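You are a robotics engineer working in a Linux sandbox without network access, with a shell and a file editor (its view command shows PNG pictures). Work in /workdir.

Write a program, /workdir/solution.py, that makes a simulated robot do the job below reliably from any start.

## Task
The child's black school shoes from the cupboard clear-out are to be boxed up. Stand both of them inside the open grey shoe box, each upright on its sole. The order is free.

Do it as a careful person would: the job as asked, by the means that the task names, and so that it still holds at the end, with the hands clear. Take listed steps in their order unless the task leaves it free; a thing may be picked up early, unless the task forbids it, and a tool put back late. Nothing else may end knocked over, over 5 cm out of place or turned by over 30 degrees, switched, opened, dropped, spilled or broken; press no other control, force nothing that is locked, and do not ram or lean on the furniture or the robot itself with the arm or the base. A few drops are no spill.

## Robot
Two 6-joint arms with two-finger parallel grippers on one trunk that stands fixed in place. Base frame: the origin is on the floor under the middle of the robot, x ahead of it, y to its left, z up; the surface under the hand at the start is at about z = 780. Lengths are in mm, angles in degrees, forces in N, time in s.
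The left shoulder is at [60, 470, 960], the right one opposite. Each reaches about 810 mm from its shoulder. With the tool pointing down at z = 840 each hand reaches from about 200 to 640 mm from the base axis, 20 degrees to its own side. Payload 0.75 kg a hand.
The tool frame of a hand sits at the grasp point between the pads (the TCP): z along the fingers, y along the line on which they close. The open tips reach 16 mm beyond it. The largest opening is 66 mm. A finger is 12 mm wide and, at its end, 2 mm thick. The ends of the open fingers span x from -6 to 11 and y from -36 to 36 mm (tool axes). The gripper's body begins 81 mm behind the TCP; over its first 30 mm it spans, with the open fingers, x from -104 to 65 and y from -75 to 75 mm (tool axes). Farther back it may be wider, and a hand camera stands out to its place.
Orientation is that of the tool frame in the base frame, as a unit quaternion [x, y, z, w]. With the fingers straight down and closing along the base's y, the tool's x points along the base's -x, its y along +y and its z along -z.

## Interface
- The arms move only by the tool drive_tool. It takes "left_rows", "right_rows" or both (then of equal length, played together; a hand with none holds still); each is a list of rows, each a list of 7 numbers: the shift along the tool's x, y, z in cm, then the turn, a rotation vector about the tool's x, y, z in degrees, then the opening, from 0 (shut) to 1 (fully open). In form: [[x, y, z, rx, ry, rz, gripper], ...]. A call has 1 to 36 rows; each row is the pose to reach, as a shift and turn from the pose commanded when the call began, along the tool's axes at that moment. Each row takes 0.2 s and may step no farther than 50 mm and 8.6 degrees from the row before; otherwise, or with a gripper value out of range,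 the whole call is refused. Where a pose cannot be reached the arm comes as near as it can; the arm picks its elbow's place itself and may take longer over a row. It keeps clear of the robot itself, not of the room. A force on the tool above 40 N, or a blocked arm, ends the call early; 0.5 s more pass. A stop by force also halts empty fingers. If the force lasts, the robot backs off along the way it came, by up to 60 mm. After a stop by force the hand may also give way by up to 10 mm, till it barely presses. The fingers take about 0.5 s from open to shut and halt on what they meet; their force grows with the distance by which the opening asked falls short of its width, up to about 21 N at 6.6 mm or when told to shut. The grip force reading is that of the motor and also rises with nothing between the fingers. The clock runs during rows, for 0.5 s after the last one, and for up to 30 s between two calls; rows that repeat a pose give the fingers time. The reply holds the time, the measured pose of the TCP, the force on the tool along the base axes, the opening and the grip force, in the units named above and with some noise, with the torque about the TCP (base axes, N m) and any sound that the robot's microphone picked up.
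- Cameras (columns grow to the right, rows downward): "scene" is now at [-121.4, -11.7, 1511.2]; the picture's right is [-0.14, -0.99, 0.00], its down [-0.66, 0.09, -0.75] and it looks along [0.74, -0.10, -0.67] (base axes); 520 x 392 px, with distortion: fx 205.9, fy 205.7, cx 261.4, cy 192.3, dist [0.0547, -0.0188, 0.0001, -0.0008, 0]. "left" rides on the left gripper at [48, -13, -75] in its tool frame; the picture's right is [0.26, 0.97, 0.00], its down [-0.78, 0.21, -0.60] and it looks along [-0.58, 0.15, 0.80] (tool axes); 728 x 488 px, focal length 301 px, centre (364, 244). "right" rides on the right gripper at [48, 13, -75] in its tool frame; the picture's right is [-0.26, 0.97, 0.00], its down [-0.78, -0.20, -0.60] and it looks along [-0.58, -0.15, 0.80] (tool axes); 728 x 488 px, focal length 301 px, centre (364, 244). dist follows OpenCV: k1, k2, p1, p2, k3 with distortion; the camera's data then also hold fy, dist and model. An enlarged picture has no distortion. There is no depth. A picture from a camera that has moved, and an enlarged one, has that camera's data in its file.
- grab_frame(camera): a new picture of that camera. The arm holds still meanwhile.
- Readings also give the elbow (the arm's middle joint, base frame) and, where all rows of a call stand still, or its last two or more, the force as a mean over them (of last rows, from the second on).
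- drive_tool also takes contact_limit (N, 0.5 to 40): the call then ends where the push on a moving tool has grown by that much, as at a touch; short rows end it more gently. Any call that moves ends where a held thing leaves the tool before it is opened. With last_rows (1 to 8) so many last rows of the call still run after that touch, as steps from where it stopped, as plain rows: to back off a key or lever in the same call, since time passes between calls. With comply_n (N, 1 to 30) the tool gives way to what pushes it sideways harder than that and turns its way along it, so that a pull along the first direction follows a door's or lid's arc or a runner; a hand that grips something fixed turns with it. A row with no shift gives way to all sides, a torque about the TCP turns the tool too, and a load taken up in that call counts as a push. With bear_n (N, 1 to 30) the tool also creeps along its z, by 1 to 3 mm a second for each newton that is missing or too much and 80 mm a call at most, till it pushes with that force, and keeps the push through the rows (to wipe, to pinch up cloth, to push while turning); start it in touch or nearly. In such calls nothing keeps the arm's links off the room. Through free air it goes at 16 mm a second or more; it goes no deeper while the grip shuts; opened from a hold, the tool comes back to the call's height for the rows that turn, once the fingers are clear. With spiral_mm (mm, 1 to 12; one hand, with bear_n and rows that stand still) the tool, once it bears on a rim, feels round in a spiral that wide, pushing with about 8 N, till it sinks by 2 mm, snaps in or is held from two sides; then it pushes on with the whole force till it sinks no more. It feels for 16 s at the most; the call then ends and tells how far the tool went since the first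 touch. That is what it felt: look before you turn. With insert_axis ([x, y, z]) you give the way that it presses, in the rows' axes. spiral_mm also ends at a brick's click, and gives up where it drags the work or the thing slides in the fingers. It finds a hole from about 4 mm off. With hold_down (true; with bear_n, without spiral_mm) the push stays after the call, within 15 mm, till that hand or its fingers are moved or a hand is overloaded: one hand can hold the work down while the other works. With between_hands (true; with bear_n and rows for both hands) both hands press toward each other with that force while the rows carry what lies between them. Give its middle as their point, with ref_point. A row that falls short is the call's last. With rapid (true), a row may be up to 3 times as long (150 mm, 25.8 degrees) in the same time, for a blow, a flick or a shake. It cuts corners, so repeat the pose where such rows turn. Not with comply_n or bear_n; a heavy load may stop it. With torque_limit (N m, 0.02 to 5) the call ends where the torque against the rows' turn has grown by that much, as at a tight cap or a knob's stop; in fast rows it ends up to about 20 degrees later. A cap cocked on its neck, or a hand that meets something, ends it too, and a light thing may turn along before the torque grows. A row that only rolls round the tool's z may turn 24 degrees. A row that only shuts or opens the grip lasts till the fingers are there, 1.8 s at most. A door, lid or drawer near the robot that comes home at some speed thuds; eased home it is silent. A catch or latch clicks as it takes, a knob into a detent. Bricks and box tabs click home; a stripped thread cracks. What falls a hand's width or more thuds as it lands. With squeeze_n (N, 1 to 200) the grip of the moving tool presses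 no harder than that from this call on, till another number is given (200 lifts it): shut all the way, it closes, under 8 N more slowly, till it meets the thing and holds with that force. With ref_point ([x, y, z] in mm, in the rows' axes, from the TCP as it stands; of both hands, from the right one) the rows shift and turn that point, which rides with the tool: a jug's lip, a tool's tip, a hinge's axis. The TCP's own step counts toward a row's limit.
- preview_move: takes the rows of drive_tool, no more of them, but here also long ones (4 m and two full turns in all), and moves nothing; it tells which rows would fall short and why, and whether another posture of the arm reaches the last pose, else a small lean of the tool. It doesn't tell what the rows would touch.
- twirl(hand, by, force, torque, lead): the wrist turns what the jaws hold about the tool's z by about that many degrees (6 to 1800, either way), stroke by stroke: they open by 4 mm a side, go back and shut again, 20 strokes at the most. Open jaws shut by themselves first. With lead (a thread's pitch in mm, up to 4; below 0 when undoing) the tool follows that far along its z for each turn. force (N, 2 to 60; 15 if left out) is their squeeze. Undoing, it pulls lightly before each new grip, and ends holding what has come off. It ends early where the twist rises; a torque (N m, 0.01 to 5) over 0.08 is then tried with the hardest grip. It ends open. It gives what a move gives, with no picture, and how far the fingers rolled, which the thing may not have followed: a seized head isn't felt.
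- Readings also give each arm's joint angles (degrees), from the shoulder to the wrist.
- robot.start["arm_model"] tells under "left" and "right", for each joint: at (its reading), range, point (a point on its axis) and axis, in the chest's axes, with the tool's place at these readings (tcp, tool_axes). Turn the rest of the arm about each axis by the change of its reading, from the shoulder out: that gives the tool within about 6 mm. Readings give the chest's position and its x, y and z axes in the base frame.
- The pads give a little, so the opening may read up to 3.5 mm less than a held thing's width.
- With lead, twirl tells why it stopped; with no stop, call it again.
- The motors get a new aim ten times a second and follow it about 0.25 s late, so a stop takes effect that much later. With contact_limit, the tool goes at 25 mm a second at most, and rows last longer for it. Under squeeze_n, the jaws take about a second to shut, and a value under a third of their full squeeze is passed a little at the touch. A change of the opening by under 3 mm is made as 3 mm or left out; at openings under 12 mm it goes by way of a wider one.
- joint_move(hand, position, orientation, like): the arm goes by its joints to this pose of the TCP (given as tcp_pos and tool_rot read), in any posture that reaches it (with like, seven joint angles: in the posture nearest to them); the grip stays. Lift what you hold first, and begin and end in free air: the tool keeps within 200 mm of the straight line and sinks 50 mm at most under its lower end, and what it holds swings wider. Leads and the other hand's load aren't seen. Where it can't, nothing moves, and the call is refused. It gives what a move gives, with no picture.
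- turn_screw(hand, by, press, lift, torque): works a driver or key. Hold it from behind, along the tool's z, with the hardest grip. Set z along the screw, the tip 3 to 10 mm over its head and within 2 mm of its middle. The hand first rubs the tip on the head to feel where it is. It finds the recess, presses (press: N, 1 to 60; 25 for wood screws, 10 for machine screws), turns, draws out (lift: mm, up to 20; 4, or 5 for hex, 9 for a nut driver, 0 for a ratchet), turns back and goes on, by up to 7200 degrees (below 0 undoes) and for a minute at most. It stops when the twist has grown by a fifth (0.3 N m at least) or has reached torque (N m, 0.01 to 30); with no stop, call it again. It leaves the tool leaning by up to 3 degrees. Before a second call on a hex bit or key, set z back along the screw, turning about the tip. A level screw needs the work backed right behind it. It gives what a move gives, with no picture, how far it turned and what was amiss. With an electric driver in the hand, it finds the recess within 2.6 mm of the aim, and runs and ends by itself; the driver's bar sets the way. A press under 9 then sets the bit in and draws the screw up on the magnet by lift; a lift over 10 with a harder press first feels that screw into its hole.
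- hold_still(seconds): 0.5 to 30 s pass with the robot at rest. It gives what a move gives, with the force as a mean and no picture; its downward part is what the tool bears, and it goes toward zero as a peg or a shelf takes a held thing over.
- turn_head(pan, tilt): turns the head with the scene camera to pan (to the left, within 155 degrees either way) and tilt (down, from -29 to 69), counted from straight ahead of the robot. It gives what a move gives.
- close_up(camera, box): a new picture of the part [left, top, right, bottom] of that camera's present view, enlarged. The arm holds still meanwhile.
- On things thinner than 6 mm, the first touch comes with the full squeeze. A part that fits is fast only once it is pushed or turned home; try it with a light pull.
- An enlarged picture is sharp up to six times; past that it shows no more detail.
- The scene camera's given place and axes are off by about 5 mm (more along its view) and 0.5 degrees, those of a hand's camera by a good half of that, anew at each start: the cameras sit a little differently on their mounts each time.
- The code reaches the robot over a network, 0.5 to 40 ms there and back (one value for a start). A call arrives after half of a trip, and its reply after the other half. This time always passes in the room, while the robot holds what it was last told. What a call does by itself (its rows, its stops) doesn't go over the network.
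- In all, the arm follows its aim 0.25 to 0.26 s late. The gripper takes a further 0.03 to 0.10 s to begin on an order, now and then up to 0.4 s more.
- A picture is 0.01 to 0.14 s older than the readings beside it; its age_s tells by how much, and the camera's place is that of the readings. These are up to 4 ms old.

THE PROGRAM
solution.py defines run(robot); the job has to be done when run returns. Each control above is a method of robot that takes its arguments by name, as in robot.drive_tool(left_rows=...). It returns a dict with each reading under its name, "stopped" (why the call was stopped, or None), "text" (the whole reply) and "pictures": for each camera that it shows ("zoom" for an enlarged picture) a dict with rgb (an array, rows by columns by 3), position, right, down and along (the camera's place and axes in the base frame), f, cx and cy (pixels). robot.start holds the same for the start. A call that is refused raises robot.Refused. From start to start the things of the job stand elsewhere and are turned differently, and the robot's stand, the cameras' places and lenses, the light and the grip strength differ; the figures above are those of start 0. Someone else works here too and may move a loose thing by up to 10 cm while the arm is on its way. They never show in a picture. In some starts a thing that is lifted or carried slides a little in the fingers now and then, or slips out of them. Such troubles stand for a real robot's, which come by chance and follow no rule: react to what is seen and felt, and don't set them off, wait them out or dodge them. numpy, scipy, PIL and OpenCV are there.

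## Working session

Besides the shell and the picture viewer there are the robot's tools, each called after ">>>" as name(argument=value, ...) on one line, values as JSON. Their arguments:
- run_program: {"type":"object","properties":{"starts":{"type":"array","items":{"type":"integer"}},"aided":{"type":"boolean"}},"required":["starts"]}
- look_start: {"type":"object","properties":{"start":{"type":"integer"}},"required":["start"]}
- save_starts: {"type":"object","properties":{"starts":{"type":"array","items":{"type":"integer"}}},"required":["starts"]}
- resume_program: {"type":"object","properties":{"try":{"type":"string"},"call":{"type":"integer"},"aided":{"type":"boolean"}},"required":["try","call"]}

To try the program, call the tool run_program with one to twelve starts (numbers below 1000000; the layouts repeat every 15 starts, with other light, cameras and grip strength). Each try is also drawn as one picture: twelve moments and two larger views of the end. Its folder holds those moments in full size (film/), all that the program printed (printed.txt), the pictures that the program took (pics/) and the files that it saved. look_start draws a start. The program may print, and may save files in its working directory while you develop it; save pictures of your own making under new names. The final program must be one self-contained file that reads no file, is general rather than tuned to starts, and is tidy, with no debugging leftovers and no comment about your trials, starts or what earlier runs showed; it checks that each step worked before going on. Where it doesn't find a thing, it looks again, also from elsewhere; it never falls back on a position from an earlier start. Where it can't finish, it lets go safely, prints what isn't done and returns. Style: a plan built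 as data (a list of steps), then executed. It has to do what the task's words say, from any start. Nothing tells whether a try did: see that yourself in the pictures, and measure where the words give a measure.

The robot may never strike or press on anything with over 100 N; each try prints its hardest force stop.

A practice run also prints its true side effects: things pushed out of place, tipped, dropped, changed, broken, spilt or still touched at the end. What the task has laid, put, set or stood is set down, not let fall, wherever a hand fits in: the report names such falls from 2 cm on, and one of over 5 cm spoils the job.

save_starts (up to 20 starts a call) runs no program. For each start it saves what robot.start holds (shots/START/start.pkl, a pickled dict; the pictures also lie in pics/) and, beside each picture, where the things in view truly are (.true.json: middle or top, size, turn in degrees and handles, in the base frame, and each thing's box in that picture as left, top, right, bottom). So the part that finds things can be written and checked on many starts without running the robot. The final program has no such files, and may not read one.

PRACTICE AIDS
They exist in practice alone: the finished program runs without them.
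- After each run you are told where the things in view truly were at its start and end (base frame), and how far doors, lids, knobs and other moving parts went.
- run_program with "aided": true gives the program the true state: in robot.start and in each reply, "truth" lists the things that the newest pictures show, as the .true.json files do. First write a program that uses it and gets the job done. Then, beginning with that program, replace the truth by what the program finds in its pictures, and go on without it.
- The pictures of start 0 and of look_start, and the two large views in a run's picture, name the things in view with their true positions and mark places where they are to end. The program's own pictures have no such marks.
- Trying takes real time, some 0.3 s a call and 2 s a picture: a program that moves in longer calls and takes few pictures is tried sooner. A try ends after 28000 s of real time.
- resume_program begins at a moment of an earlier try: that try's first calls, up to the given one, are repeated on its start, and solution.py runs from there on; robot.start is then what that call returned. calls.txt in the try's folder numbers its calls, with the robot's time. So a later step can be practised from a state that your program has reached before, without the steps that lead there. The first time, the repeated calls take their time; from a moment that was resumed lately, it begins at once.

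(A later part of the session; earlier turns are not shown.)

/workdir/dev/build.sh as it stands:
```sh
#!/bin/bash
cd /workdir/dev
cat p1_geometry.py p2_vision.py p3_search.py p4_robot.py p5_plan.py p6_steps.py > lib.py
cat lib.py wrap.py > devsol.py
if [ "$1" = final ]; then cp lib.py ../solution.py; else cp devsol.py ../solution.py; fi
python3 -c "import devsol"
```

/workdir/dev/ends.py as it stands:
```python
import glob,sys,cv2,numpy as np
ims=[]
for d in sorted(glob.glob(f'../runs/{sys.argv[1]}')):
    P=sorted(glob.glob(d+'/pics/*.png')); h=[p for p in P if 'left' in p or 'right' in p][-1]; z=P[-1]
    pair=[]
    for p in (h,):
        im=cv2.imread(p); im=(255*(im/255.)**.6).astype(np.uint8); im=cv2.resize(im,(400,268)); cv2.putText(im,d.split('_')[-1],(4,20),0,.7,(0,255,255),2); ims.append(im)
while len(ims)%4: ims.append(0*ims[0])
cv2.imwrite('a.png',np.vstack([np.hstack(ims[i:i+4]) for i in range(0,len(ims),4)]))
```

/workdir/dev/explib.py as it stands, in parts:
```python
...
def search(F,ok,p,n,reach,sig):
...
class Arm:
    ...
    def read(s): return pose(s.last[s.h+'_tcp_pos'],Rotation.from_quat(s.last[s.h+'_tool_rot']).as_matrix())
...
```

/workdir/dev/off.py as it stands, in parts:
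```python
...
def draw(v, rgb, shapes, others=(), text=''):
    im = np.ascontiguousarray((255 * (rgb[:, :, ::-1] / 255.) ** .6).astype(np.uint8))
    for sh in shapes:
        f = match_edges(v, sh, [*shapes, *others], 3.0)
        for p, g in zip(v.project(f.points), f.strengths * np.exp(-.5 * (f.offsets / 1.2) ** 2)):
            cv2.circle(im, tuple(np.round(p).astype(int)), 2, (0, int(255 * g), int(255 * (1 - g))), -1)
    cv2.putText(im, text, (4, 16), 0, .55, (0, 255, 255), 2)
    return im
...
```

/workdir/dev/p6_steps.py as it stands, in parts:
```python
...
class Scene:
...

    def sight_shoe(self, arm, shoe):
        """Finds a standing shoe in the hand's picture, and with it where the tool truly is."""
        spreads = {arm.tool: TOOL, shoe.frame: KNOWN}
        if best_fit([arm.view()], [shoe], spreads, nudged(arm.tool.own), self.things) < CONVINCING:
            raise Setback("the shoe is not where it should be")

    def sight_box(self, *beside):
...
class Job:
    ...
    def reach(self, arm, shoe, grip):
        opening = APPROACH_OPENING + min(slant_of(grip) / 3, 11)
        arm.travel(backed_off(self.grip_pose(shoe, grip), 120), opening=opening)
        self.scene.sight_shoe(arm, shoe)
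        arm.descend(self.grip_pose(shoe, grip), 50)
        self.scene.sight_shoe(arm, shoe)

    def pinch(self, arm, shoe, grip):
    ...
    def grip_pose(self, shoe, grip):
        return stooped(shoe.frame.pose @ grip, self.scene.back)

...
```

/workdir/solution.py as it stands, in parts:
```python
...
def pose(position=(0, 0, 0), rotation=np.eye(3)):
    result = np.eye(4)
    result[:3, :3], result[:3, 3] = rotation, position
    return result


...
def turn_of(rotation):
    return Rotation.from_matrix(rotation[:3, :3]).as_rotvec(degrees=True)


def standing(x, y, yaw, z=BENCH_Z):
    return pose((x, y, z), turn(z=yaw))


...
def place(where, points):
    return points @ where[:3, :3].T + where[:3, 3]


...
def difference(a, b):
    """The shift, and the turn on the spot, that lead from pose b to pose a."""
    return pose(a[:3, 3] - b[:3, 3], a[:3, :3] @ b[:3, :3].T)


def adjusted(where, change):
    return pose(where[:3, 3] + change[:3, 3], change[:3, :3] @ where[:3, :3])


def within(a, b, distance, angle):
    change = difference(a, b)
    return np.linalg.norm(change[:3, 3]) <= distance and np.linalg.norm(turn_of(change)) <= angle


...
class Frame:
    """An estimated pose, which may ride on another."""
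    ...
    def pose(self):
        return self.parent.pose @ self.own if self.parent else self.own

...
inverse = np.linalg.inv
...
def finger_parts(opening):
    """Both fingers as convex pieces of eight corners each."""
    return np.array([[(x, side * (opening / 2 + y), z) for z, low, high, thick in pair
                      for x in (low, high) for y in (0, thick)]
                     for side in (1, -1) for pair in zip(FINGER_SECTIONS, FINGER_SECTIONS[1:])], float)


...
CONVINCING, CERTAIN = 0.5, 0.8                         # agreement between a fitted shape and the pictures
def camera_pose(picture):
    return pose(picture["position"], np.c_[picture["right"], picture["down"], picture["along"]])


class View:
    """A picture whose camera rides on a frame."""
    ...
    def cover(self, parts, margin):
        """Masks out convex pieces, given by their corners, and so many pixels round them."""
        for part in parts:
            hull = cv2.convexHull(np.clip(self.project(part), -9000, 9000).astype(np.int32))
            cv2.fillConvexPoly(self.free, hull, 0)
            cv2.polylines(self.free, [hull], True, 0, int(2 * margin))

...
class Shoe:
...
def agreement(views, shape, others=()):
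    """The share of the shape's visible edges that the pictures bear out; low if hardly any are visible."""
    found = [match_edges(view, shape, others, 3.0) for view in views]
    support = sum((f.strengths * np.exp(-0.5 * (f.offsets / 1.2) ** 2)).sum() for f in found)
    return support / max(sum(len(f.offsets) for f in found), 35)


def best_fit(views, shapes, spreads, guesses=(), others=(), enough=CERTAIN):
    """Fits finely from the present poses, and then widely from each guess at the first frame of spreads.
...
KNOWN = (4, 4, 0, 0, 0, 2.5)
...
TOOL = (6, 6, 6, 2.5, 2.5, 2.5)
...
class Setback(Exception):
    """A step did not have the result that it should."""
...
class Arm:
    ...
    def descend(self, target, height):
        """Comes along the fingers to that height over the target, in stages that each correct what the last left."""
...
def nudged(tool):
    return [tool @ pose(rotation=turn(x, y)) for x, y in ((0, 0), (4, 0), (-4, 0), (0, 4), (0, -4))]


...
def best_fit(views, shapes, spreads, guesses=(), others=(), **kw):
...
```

```bash
cd /workdir/dev && cp keep_solution.py ../solution.py && cat ../runs/036_start4023/pics/014_left.json | head -c 700; echo; cat > look2.py <<'E'
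import json,pickle,sys,cv2,numpy as np, importlib
lib=importlib.import_module(sys.argv[1]); globals().update({k:v for k,v in vars(lib).items() if not k.startswith('__')})
import off
np.set_printoptions(suppress=True,precision=1,linewidth=200)
def pic(p):
    j=json.load(open(p+'.json')); j['rgb']=cv2.imread(p+'.png')[:,:,::-1].copy(); return j
mount=pose((48,-13,-75),np.c_[[0.26,0.97,0],[-0.78,0.21,-0.60],[-0.58,0.15,0.80]]); u,_,vt=np.linalg.svd(mount[:3,:3]); mount[:3,:3]=u@vt
ims=[]
for s,a,b,xy,yaw in ((4023,'014','021',(534,212),95),(11065,'015','020',(438,248),34)):
    best=None
    for foot in (1,-1):
      for way in (0,180,90,-90):
        p=pic(f'../runs/036_start{s}/pics/{a}_left'); T=camera_pose(p)@inverse(mount); tool=Frame(T); v=View(p,tool,T); v.cover(place(T,finger_parts(33)),7)
        sh=Shoe(Frame(standing(*xy,yaw+way)),foot)
        sc=best_fit([v],[sh],{tool:TOOL,sh.frame:KNOWN},nudged(tool.own))
        if not best or sc>best[0]: best=sc,sh,tool,T,v,p
    sc,sh,tool,T,v,p=best; print(s,'first',round(sc,2),sh.foot,difference(tool.pose,T)[:3,3]); ims.append(off.draw(v,p['rgb'],[sh],[],f'{s} first'))
    p=pic(f'../runs/036_start{s}/pics/{b}_left'); T2=camera_pose(p)@inverse(mount); tool.own=adjusted(T2,difference(tool.own,T)); v=View(p,tool,T2); v.cover(place(tool.pose,finger_parts(33)),7)
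    t0,s0=tool.pose,sh.frame.pose
    sc=best_fit([v],[sh],{tool:TOOL,sh.frame:KNOWN},nudged(tool.own))
    d=difference(inverse(sh.frame.pose)@tool.pose,inverse(s0)@t0)
    print(s,'second',round(sc,2),'tool',difference(tool.pose,t0)[:3,3],turn_of(difference(tool.pose,t0)),'shoe',difference(sh.frame.pose,s0)[:3,3],'rel',np.linalg.norm(d[:3,3]),np.linalg.norm(turn_of(d)))
    ims.append(off.draw(v,p['rgb'],[sh],[],f'{s} second'))
cv2.imwrite('a.png',np.vstack([np.hstack([cv2.resize(i,(728,488)) for i in ims[k:k+2]]) for k in (0,2)]))
E
python3 look2.py lib
```

```text
{"position": [494.9, 213.1, 1017.7], "right": [0.9486, 0.3161, -0.0097], "down": [0.2585, -0.7576, 0.5994], "along": [0.1821, -0.5711, -0.8003], "f": 300.6, "cx": 364.0, "cy": 244.0, "age_s": 0.092}
4023 first 0.95 1 [-3.6  1.8  6.1]
4023 second 0.55 tool [18.3 -5.7  1.6] [-4.8 -2.2 -1.7] shoe [-8.2  2.5 -0. ] rel 29.054877585508965 5.267770485171332
11065 first 0.98 1 [ 1.2  0.5 -3.8]
11065 second 0.51 tool [ 1.7 -8.2 -6.5] [-0.1 -4.5  0.9] shoe [-0.8  3.7  0. ] rel 14.632826134668589 5.149259034720161
```

View /workdir/dev/a.png

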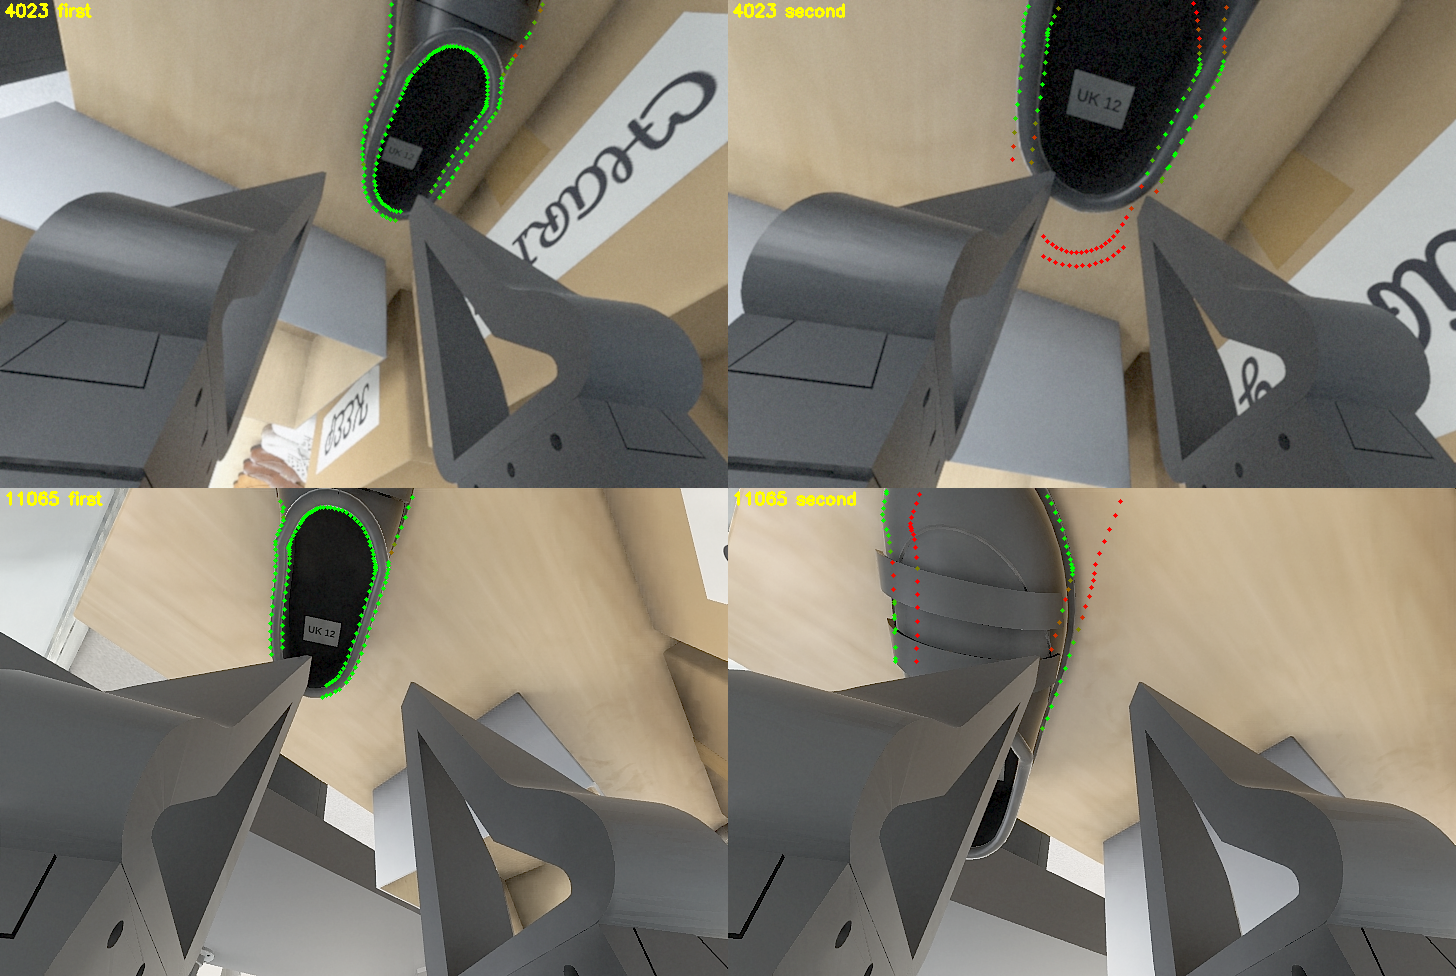

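```bash
cd /workdir/dev && mkdir -p old6 && cp p?_*.py keep_solution.py old6/ && python3 - <<'E'
import re
s=open('p6_steps.py').read()
old='''    def sight_shoe(self, arm, shoe):
        """Finds a standing shoe in the hand's picture, and with it where the tool truly is."""
        spreads = {arm.tool: TOOL, shoe.frame: KNOWN}
        if best_fit([arm.view()], [shoe], spreads, nudged(arm.tool.own), self.things) < CONVINCING:
            raise Setback("the shoe is not where it should be")
'''
new='''    def sight_shoe(self, arm, shoe, least=0.0, leeway=(np.inf, np.inf)):
        """Finds a standing shoe in the hand's picture, and with it where the tool truly is; returns the agreement.

        A fit that agrees less than least, or that shifts or turns the tool by more than the leeway, is not believed.
        """
        view = arm.view()
        believed = arm.tool.own
        score = best_fit([view], [shoe], {arm.tool: TOOL, shoe.frame: KNOWN}, nudged(believed), self.things)
        if score < max(least, CONVINCING) or not within(arm.tool.own, believed, *leeway):
            arm.tool.own = believed
            raise Setback("the shoe is not where it should be")
        return score
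'''
assert old in s; s=s.replace(old,new)
old='''        self.scene.sight_shoe(arm, shoe)
        arm.descend(self.grip_pose(shoe, grip), 50)
        self.scene.sight_shoe(arm, shoe)
'''
new='''        from_afar = self.scene.sight_shoe(arm, shoe)
        arm.descend(self.grip_pose(shoe, grip), 50)
        self.scene.sight_shoe(arm, shoe, least=0.7 * from_afar, leeway=(9, 6))
'''
assert old in s; s=s.replace(old,new)
open('p6_steps.py','w').write(s)
E
./build.sh final && diff keep_solution.py ../solution.py; awk 'length>120' ../solution.py | wc -l
python3 - <<'E'
import glob,re,numpy as np
bad=n=0
for d in sorted(sum((glob.glob(f'../runs/{p}') for p in ('025_*','026_*','027_*','028_*','029_*','030_*','031_*','032_*','033_*','037_*')),[])):
    try: L=open(d+'/out.txt').read().split('\n')
    except OSError: continue
    k=0
    for l in L:
        if l.startswith('== reach'): k=0
        if 'FIT' in l and 'sight_shoe' in l:
            k+=1; sc=float(re.search(r'Shoe -?1 ([\d.]+)',l).group(1))
            t=[np.array(x.split(),float) for x in re.findall(r'\[([^\]]*)\]',l.split('| d')[1])][0]
            if k==1: first=sc
            elif sc>=.5:
                n+=1
                if sc<.7*first or np.linalg.norm(t[:3])>9 or np.linalg.norm(t[3:])>6: bad+=1; print(d,first,sc,t)
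print('second looks accepted before:',n,'now rejected:',bad)
E
```

```text
1135,1138c1135,1144
<     def sight_shoe(self, arm, shoe):
<         """Finds a standing shoe in the hand's picture, and with it where the tool truly is."""
<         spreads = {arm.tool: TOOL, shoe.frame: KNOWN}
<         if best_fit([arm.view()], [shoe], spreads, nudged(arm.tool.own), self.things) < CONVINCING:
---
>     def sight_shoe(self, arm, shoe, least=0.0, leeway=(np.inf, np.inf)):
>         """Finds a standing shoe in the hand's picture, and with it where the tool truly is; returns the agreement.
> 
>         A fit that agrees less than least, or that shifts or turns the tool by more than the leeway, is not believed.
>         """
>         view = arm.view()
>         believed = arm.tool.own
>         score = best_fit([view], [shoe], {arm.tool: TOOL, shoe.frame: KNOWN}, nudged(believed), self.things)
>         if score < max(least, CONVINCING) or not within(arm.tool.own, believed, *leeway):
>             arm.tool.own = believed
1139a1146
>         return score
1230c1237
<         self.scene.sight_shoe(arm, shoe)
---
>         from_afar = self.scene.sight_shoe(arm, shoe)
1232c1239
<         self.scene.sight_shoe(arm, shoe)
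---
>         self.scene.sight_shoe(arm, shoe, least=0.7 * from_afar, leeway=(9, 6))
0
second looks accepted before: 233 now rejected: 0
```

>>> run_program(starts=[20010,20011,20012,20013,20014,20015,20016,20017,20018,20019,20020,20021])

```text
start 20010: the program ran to its end; ended at 107 s after 107 calls; force stops 0; side effects: none; picture: runs/038_start20010/film.png
truly, at the start (base frame, mm): school shoe middle [385.0, 275.0, 815.0], turned 169.0 degrees; shoe box top [410.0, -41.0, 784.0], turned -99.0 degrees; school shoe middle [350.0, -331.0, 815.0], turned 150.0 degrees; shoe box middle [410.0, -41.0, 838.0], turned -99.0 degrees; trainer middle [645.0, -346.0, 836.0], turned 179.0 degrees; trainer middle [645.0, -459.0, 836.0], turned -178.0 degrees; keep box middle [790.0, -115.0, 865.0], turned -90.0 degrees
truly, at the end (base frame, mm): school shoe middle [390.0, 2.0, 819.0], turned -117.0 degrees; school shoe middle [447.0, -83.0, 819.0], turned -107.0 degrees
Both shoes stand in the box.

start 20011: the program ran to its end; ended at 109 s after 109 calls; force stops 0; side effects: none; picture: runs/038_start20011/film.png
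truly, at the start (base frame, mm): school shoe middle [422.0, 288.0, 815.0], turned -54.0 degrees; shoe box top [431.0, -8.0, 784.0], turned -3.0 degrees; school shoe middle [435.0, -348.0, 815.0], turned 90.0 degrees; shoe box middle [431.0, -8.0, 838.0], turned -3.0 degrees; trainer middle [695.0, -346.0, 836.0], turned 179.0 degrees; trainer middle [695.0, -459.0, 836.0], turned -178.0 degrees
truly, at the end (base frame, mm): school shoe middle [466.0, 31.0, 819.0], turned -9.0 degrees; shoe box top [431.0, -7.0, 784.0], turned -3.0 degrees; school shoe middle [392.0, -42.0, 819.0], turned 168.0 degrees
Both shoes stand in the box.

start 20012: the program ran to its end; ended at 153 s after 151 calls; force stops 0; side effects: none; picture: runs/038_start20012/film.png
truly, at the start (base frame, mm): school shoe middle [396.0, 269.0, 815.0], turned -115.0 degrees; shoe box top [388.0, -149.0, 784.0], turned -173.0 degrees; school shoe middle [341.0, -446.0, 815.0], turned -160.0 degrees; shoe box middle [388.0, -149.0, 838.0], turned -173.0 degrees; trainer middle [645.0, -396.0, 836.0], turned 179.0 degrees
truly, at the end (base frame, mm): school shoe middle [416.0, -101.0, 819.0], turned 0.0 degrees; shoe box top [390.0, -147.0, 784.0], turned -173.0 degrees; school shoe middle [363.0, -184.0, 819.0], turned 179.0 degrees
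Both shoes stand in the box.

start 20013: the program ran to its end; ended at 132 s after 129 calls; force stops 0; side effects: none; picture: runs/038_start20013/film.png
truly, at the start (base frame, mm): school shoe middle [534.0, 212.0, 815.0], turned 95.0 degrees; shoe box top [420.0, -52.0, 784.0], turned -7.0 degrees; school shoe middle [383.0, -509.0, 815.0], turned -75.0 degrees; shoe box middle [420.0, -52.0, 838.0], turned -7.0 degrees
truly, at the end (base frame, mm): school shoe middle [385.0, -5.0, 819.0], turned -5.0 degrees; shoe box top [427.0, -53.0, 784.0], turned -7.0 degrees; school shoe middle [454.0, -96.0, 819.0], turned 0.0 degrees
Setback: the shoe is not where it should be
Both shoes stand in the box.

start 20014: the program ran to its end; ended at 141 s after 149 calls; force stops 0; side effects: none; picture: runs/038_start20014/film.png
truly, at the start (base frame, mm): school shoe middle [360.0, 220.0, 815.0], turned -98.0 degrees; shoe box top [335.0, -68.0, 784.0], turned 89.0 degrees; school shoe middle [314.0, -428.0, 815.0], turned -137.0 degrees; shoe box middle [335.0, -68.0, 838.0], turned 89.0 degrees; trainer middle [595.0, -346.0, 836.0], turned 179.0 degrees; trainer middle [595.0, -459.0, 836.0], turned -178.0 degrees; keep box middle [740.0, -115.0, 865.0], turned -90.0 degrees; smooth leather loafer middle [600.0, -591.0, 823.0], turned 179.0 degrees; charity box middle [740.0, 220.0, 865.0], turned -90.0 degrees
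truly, at the end (base frame, mm): school shoe middle [310.0, -31.0, 819.0], turned -108.0 degrees; school shoe middle [378.0, -111.0, 819.0], turned -98.0 degrees
Setback: the shoe is not where it should be
Setback: the shoe slipped out of the fingers
Both shoes stand in the box.

start 20015: the program ran to its end; ended at 124 s after 126 calls; force stops 0; side effects: none; picture: runs/038_start20015/film.png
truly, at the start (base frame, mm): school shoe middle [381.0, 292.0, 815.0], turned -46.0 degrees; shoe box top [325.0, -51.0, 784.0], turned -75.0 degrees; school shoe middle [288.0, -400.0, 815.0], turned -70.0 degrees; shoe box middle [325.0, -51.0, 838.0], turned -75.0 degrees; trainer middle [595.0, -346.0, 836.0], turned 179.0 degrees; charity box middle [740.0, 220.0, 865.0], turned -90.0 degrees; trainer middle [595.0, -459.0, 836.0], turned -178.0 degrees; keep box middle [740.0, -115.0, 865.0], turned -90.0 degrees
truly, at the end (base frame, mm): school shoe middle [292.0, -21.0, 819.0], turned -93.0 degrees; school shoe middle [374.0, -83.0, 819.0], turned -84.0 degrees
Setback: the shoe is not where it should be
Both shoes stand in the box.

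start 20016: the program ran to its end; ended at 131 s after 129 calls; force stops 0; side effects: none; picture: runs/038_start20016/film.png
truly, at the start (base frame, mm): school shoe middle [413.0, 329.0, 815.0], turned 178.0 degrees; shoe box top [382.0, 80.0, 784.0], turned 102.0 degrees; school shoe middle [387.0, -311.0, 815.0], turned 122.0 degrees; shoe box middle [382.0, 80.0, 838.0], turned 102.0 degrees; charity box middle [790.0, 270.0, 865.0], turned -90.0 degrees; trainer middle [645.0, -296.0, 836.0], turned 179.0 degrees
truly, at the end (base frame, mm): school shoe middle [420.0, 122.0, 819.0], turned 108.0 degrees; shoe box top [384.0, 73.0, 784.0], turned 102.0 degrees; school shoe middle [367.0, 30.0, 819.0], turned 120.0 degrees
Setback: the shoe is not where it should be
Both shoes stand in the box.

start 20017: the program ran to its end; ended at 161 s after 152 calls; force stops 0; side effects: none; picture: runs/038_start20017/film.png
truly, at the start (base frame, mm): school shoe middle [431.0, 262.0, 815.0], turned 76.0 degrees; shoe box top [426.0, -139.0, 784.0], turned -172.0 degrees; school shoe middle [353.0, -431.0, 815.0], turned 97.0 degrees; shoe box middle [426.0, -139.0, 838.0], turned -172.0 degrees; trainer middle [695.0, -396.0, 836.0], turned 179.0 degrees; trainer middle [695.0, -509.0, 836.0], turned -178.0 degrees
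truly, at the end (base frame, mm): school shoe middle [454.0, -100.0, 819.0], turned 1.0 degrees; shoe box top [429.0, -142.0, 784.0], turned -172.0 degrees; school shoe middle [400.0, -186.0, 819.0], turned -180.0 degrees
Both shoes stand in the box.

start 20018: the program ran to its end; ended at 115 s after 113 calls; force stops 0; side effects: none; picture: runs/038_start20018/film.png
truly, at the start (base frame, mm): school shoe middle [488.0, 313.0, 815.0], turned -81.0 degrees; shoe box top [436.0, 52.0, 784.0], turned -172.0 degrees; school shoe middle [464.0, -417.0, 815.0], turned -111.0 degrees; shoe box middle [436.0, 52.0, 838.0], turned -172.0 degrees
truly, at the end (base frame, mm): school shoe middle [468.0, 96.0, 819.0], turned 1.0 degrees; shoe box top [436.0, 52.0, 784.0], turned -172.0 degrees; school shoe middle [405.0, -2.0, 819.0], turned 9.0 degrees
Both shoes stand in the box.

start 20019: the program ran to its end; ended at 151 s after 161 calls; force stops 0; side effects: none; picture: runs/038_start20019/film.png
truly, at the start (base frame, mm): school shoe middle [345.0, 307.0, 815.0], turned -21.0 degrees; shoe box top [407.0, 14.0, 784.0], turned -105.0 degrees; school shoe middle [360.0, -391.0, 815.0], turned 151.0 degrees; shoe box middle [407.0, 14.0, 838.0], turned -105.0 degrees; trainer middle [645.0, -296.0, 836.0], turned 179.0 degrees; charity box middle [790.0, 270.0, 865.0], turned -90.0 degrees; keep box middle [790.0, -65.0, 865.0], turned -90.0 degrees
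truly, at the end (base frame, mm): school shoe middle [377.0, 63.0, 819.0], turned 68.0 degrees; shoe box top [408.0, 18.0, 784.0], turned -105.0 degrees; school shoe middle [440.0, -42.0, 819.0], turned 81.0 degrees
Setback: the shoe slipped out of the fingers
Setback: the shoe slipped out of the fingers
Both shoes stand in the box.

start 20020: the program ran to its end; ended at 135 s after 131 calls; force stops 0; side effects: none; picture: runs/038_start20020/film.png
truly, at the start (base frame, mm): school shoe middle [438.0, 248.0, 815.0], turned 34.0 degrees; shoe box top [371.0, -117.0, 784.0], turned -89.0 degrees; school shoe middle [401.0, -415.0, 815.0], turned 122.0 degrees; shoe box middle [371.0, -117.0, 838.0], turned -89.0 degrees; trainer middle [645.0, -396.0, 836.0], turned 179.0 degrees; trainer middle [645.0, -509.0, 836.0], turned -178.0 degrees
truly, at the end (base frame, mm): school shoe middle [346.0, -77.0, 819.0], turned -106.0 degrees; school shoe middle [414.0, -156.0, 819.0], turned -97.0 degrees
Setback: the shoe is not where it should be
Both shoes stand in the box.

start 20021: the program ran to its end; ended at 110 s after 108 calls; force stops 0; side effects: none; picture: runs/038_start20021/film.png
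truly, at the start (base frame, mm): school shoe middle [422.0, 331.0, 815.0], turned -44.0 degrees; shoe box top [371.0, -4.0, 784.0], turned -77.0 degrees; school shoe middle [333.0, -381.0, 815.0], turned 51.0 degrees; shoe box middle [371.0, -4.0, 838.0], turned -77.0 degrees; trainer middle [645.0, -296.0, 836.0], turned 179.0 degrees; trainer middle [645.0, -409.0, 836.0], turned -178.0 degrees; smooth leather loafer middle [650.0, -541.0, 823.0], turned 179.0 degrees; keep box middle [790.0, -65.0, 865.0], turned -90.0 degrees
truly, at the end (base frame, mm): school shoe middle [421.0, -32.0, 819.0], turned -86.0 degrees; shoe box top [373.0, -4.0, 784.0], turned -77.0 degrees; school shoe middle [336.0, 23.0, 819.0], turned 93.0 degrees
Both shoes stand in the box.
```

>>> run_program(starts=[20022,20023,20024,30003,30010,40008,40015,50012,50013,50014,60005,60006])

```text
start 20022: the program ran to its end; ended at 185 s after 182 calls; force stops 0; side effects: none; picture: runs/039_start20022/film.png
truly, at the start (base frame, mm): school shoe middle [336.0, 286.0, 815.0], turned -15.0 degrees; shoe box top [396.0, -86.0, 784.0], turned 93.0 degrees; school shoe middle [280.0, -410.0, 815.0], turned -84.0 degrees; shoe box middle [396.0, -86.0, 838.0], turned 93.0 degrees; trainer middle [645.0, -396.0, 836.0], turned 179.0 degrees; trainer middle [645.0, -509.0, 836.0], turned -178.0 degrees; smooth leather loafer middle [650.0, -641.0, 823.0], turned 179.0 degrees; keep box middle [790.0, -165.0, 865.0], turned -90.0 degrees
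truly, at the end (base frame, mm): school shoe middle [368.0, -50.0, 819.0], turned -103.0 degrees; school shoe middle [437.0, -130.0, 819.0], turned -96.0 degrees
Setback: the shoe slipped out of the fingers
Setback: the shoe is not where it should be
Setback: the shoe slipped out of the fingers
Both shoes stand in the box.

start 20023: the program ran to its end; ended at 126 s after 129 calls; force stops 0; side effects: none; picture: runs/039_start20023/film.png
truly, at the start (base frame, mm): school shoe middle [438.0, 297.0, 815.0], turned -10.0 degrees; shoe box top [401.0, -41.0, 784.0], turned 84.0 degrees; school shoe middle [314.0, -415.0, 815.0], turned 100.0 degrees; shoe box middle [401.0, -41.0, 838.0], turned 84.0 degrees; trainer middle [645.0, -346.0, 836.0], turned 179.0 degrees; trainer middle [645.0, -459.0, 836.0], turned -178.0 degrees
truly, at the end (base frame, mm): school shoe middle [364.0, -70.0, 819.0], turned -87.0 degrees; shoe box top [401.0, -39.0, 784.0], turned 84.0 degrees; school shoe middle [447.0, -10.0, 819.0], turned 91.0 degrees
Setback: the shoe is not where it should be
Both shoes stand in the box.

start 20024: the program ran to its end; ended at 125 s after 130 calls; force stops 0; side effects: none; picture: runs/039_start20024/film.png
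truly, at the start (base frame, mm): school shoe middle [386.0, 205.0, 815.0], turned -124.0 degrees; shoe box top [374.0, -62.0, 784.0], turned -16.0 degrees; school shoe middle [355.0, -424.0, 815.0], turned 64.0 degrees; shoe box middle [374.0, -62.0, 838.0], turned -16.0 degrees; trainer middle [645.0, -396.0, 836.0], turned 179.0 degrees
truly, at the end (base frame, mm): school shoe middle [417.0, -33.0, 819.0], turned -23.0 degrees; shoe box top [374.0, -62.0, 784.0], turned -16.0 degrees; school shoe middle [329.0, -85.0, 819.0], turned 156.0 degrees
Setback: the shoe is not where it should be
Both shoes stand in the box.

start 30003: the program ran to its end; ended at 137 s after 137 calls; force stops 0; side effects: none; picture: runs/039_start30003/film.png
truly, at the start (base frame, mm): school shoe middle [534.0, 212.0, 815.0], turned 95.0 degrees; shoe box top [420.0, -52.0, 784.0], turned -7.0 degrees; school shoe middle [383.0, -509.0, 815.0], turned -75.0 degrees; shoe box middle [420.0, -52.0, 838.0], turned -7.0 degrees; trainer middle [695.0, -396.0, 836.0], turned 179.0 degrees; trainer middle [695.0, -509.0, 836.0], turned -178.0 degrees; keep box middle [840.0, -165.0, 865.0], turned -90.0 degrees
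truly, at the end (base frame, mm): school shoe middle [384.0, -9.0, 819.0], turned -11.0 degrees; shoe box top [423.0, -53.0, 784.0], turned -7.0 degrees; school shoe middle [457.0, -104.0, 819.0], turned -1.0 degrees
Setback: the shoe slipped out of the fingers
Both shoes stand in the box.

start 30010: the program ran to its end; ended at 110 s after 110 calls; force stops 0; side effects: none; picture: runs/039_start30010/film.png
truly, at the start (base frame, mm): school shoe middle [438.0, 248.0, 815.0], turned 34.0 degrees; shoe box top [371.0, -117.0, 784.0], turned -89.0 degrees; school shoe middle [401.0, -415.0, 815.0], turned 122.0 degrees; shoe box middle [371.0, -117.0, 838.0], turned -89.0 degrees; charity box middle [790.0, 170.0, 865.0], turned -90.0 degrees; trainer middle [645.0, -396.0, 836.0], turned 179.0 degrees
truly, at the end (base frame, mm): school shoe middle [347.0, -80.0, 819.0], turned -105.0 degrees; school shoe middle [419.0, -157.0, 819.0], turned -96.0 degrees
Both shoes stand in the box.

start 40008: the program ran to its end; ended at 114 s after 112 calls; force stops 0; side effects: none; picture: runs/039_start40008/film.png
truly, at the start (base frame, mm): school shoe middle [534.0, 212.0, 815.0], turned 95.0 degrees; shoe box top [420.0, -52.0, 784.0], turned -7.0 degrees; school shoe middle [383.0, -509.0, 815.0], turned -75.0 degrees; shoe box middle [420.0, -52.0, 838.0], turned -7.0 degrees; trainer middle [695.0, -396.0, 836.0], turned 179.0 degrees; trainer middle [695.0, -509.0, 836.0], turned -178.0 degrees
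truly, at the end (base frame, mm): school shoe middle [379.0, -76.0, 819.0], turned -24.0 degrees; school shoe middle [475.0, -15.0, 819.0], turned -17.0 degrees
Both shoes stand in the box.

start 40015: the program ran to its end; ended at 110 s after 109 calls; force stops 0; side effects: none; picture: runs/039_start40015/film.png
truly, at the start (base frame, mm): school shoe middle [438.0, 248.0, 815.0], turned 34.0 degrees; shoe box top [371.0, -117.0, 784.0], turned -89.0 degrees; school shoe middle [401.0, -415.0, 815.0], turned 122.0 degrees; shoe box middle [371.0, -117.0, 838.0], turned -89.0 degrees; trainer middle [645.0, -396.0, 836.0], turned 179.0 degrees; trainer middle [645.0, -509.0, 836.0], turned -178.0 degrees
truly, at the end (base frame, mm): school shoe middle [339.0, -71.0, 819.0], turned -105.0 degrees; school shoe middle [413.0, -152.0, 819.0], turned -97.0 degrees
Both shoes stand in the box.

start 50012: the program ran to its end; ended at 150 s after 150 calls; force stops 0; side effects: none; picture: runs/039_start50012/film.png
truly, at the start (base frame, mm): school shoe middle [396.0, 269.0, 815.0], turned -115.0 degrees; shoe box top [388.0, -149.0, 784.0], turned -173.0 degrees; school shoe middle [341.0, -446.0, 815.0], turned -160.0 degrees; shoe box middle [388.0, -149.0, 838.0], turned -173.0 degrees; trainer middle [645.0, -396.0, 836.0], turned 179.0 degrees
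truly, at the end (base frame, mm): school shoe middle [420.0, -102.0, 819.0], turned -1.0 degrees; shoe box top [390.0, -149.0, 784.0], turned -173.0 degrees; school shoe middle [361.0, -186.0, 819.0], turned 178.0 degrees
Both shoes stand in the box.

start 50013: the program ran to its end; ended at 114 s after 114 calls; force stops 0; side effects: none; picture: runs/039_start50013/film.png
truly, at the start (base frame, mm): school shoe middle [534.0, 212.0, 815.0], turned 95.0 degrees; shoe box top [420.0, -52.0, 784.0], turned -7.0 degrees; school shoe middle [383.0, -509.0, 815.0], turned -75.0 degrees; shoe box middle [420.0, -52.0, 838.0], turned -7.0 degrees
truly, at the end (base frame, mm): school shoe middle [375.0, -75.0, 819.0], turned -23.0 degrees; school shoe middle [464.0, -17.0, 819.0], turned -13.0 degrees
Both shoes stand in the box.

start 50014: the program ran to its end; ended at 115 s after 124 calls; force stops 0; side effects: none; picture: runs/039_start50014/film.png
truly, at the start (base frame, mm): school shoe middle [360.0, 220.0, 815.0], turned -98.0 degrees; shoe box top [335.0, -68.0, 784.0], turned 89.0 degrees; school shoe middle [314.0, -428.0, 815.0], turned -137.0 degrees; shoe box middle [335.0, -68.0, 838.0], turned 89.0 degrees; trainer middle [595.0, -346.0, 836.0], turned 179.0 degrees; trainer middle [595.0, -459.0, 836.0], turned -178.0 degrees; keep box middle [740.0, -115.0, 865.0], turned -90.0 degrees
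truly, at the end (base frame, mm): school shoe middle [311.0, -31.0, 819.0], turned -106.0 degrees; school shoe middle [377.0, -112.0, 819.0], turned -98.0 degrees
Setback: the shoe is not where it should be
Both shoes stand in the box.

start 60005: the program ran to its end; ended at 107 s after 105 calls; force stops 0; side effects: none; picture: runs/039_start60005/film.png
truly, at the start (base frame, mm): school shoe middle [381.0, 292.0, 815.0], turned -46.0 degrees; shoe box top [325.0, -51.0, 784.0], turned -75.0 degrees; school shoe middle [288.0, -400.0, 815.0], turned -70.0 degrees; shoe box middle [325.0, -51.0, 838.0], turned -75.0 degrees; trainer middle [595.0, -346.0, 836.0], turned 179.0 degrees; trainer middle [595.0, -459.0, 836.0], turned -178.0 degrees; keep box middle [740.0, -115.0, 865.0], turned -90.0 degrees
truly, at the end (base frame, mm): school shoe middle [291.0, -22.0, 819.0], turned -94.0 degrees; school shoe middle [377.0, -73.0, 819.0], turned -83.0 degrees
Both shoes stand in the box.

start 60006: the program ran to its end; ended at 129 s after 129 calls; force stops 0; side effects: none; picture: runs/039_start60006/film.png
truly, at the start (base frame, mm): school shoe middle [413.0, 329.0, 815.0], turned 178.0 degrees; shoe box top [382.0, 80.0, 784.0], turned 102.0 degrees; school shoe middle [387.0, -311.0, 815.0], turned 122.0 degrees; shoe box middle [382.0, 80.0, 838.0], turned 102.0 degrees; trainer middle [645.0, -296.0, 836.0], turned 179.0 degrees
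truly, at the end (base frame, mm): school shoe middle [416.0, 124.0, 819.0], turned 108.0 degrees; shoe box top [384.0, 75.0, 784.0], turned 102.0 degrees; school shoe middle [367.0, 29.0, 819.0], turned 118.0 degrees
Setback: the shoe is not where it should be
Both shoes stand in the box.
```

```bash
cd /workdir/dev && python3 ends.py '038_*' && cp a.png e038.png && python3 ends.py '039_*' && cp a.png e039.png; cat ../runs/03[89]_*/printed.txt | sort | uniq -c; md5sum ../solution.py lib.py ../runs/038_start20010/solution.py
```

```text
     24 Both shoes stand in the box.
     10 Setback: the shoe is not where it should be
      6 Setback: the shoe slipped out of the fingers
5dd3471dad8bee29024fb450cea396fe  ../solution.py
5dd3471dad8bee29024fb450cea396fe  lib.py
5dd3471dad8bee29024fb450cea396fe  ../runs/038_start20010/solution.py
```

View /workdir/dev/e038.png

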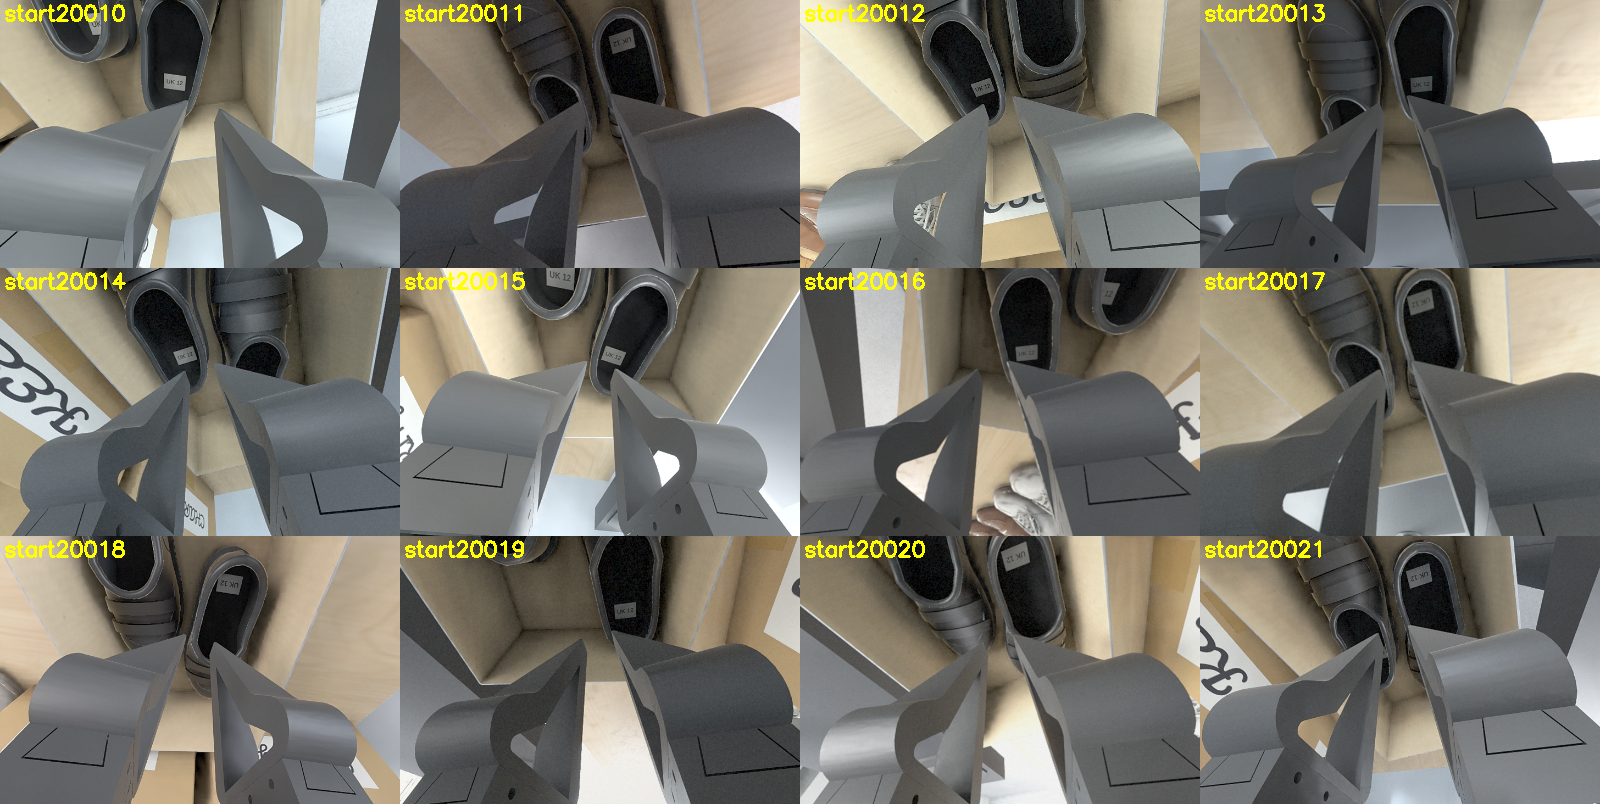

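View /workdir/dev/e039.png

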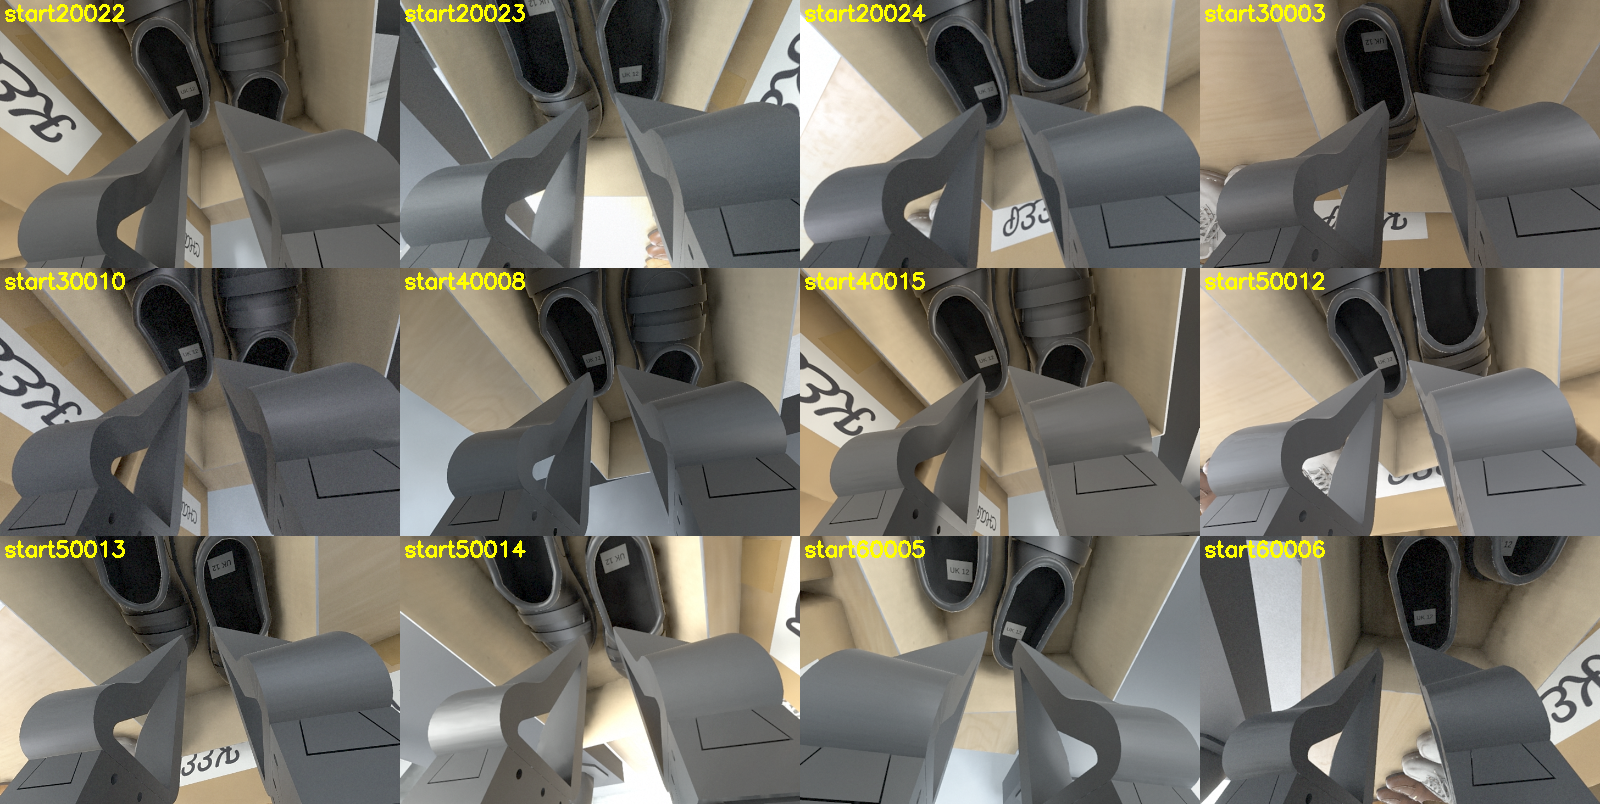

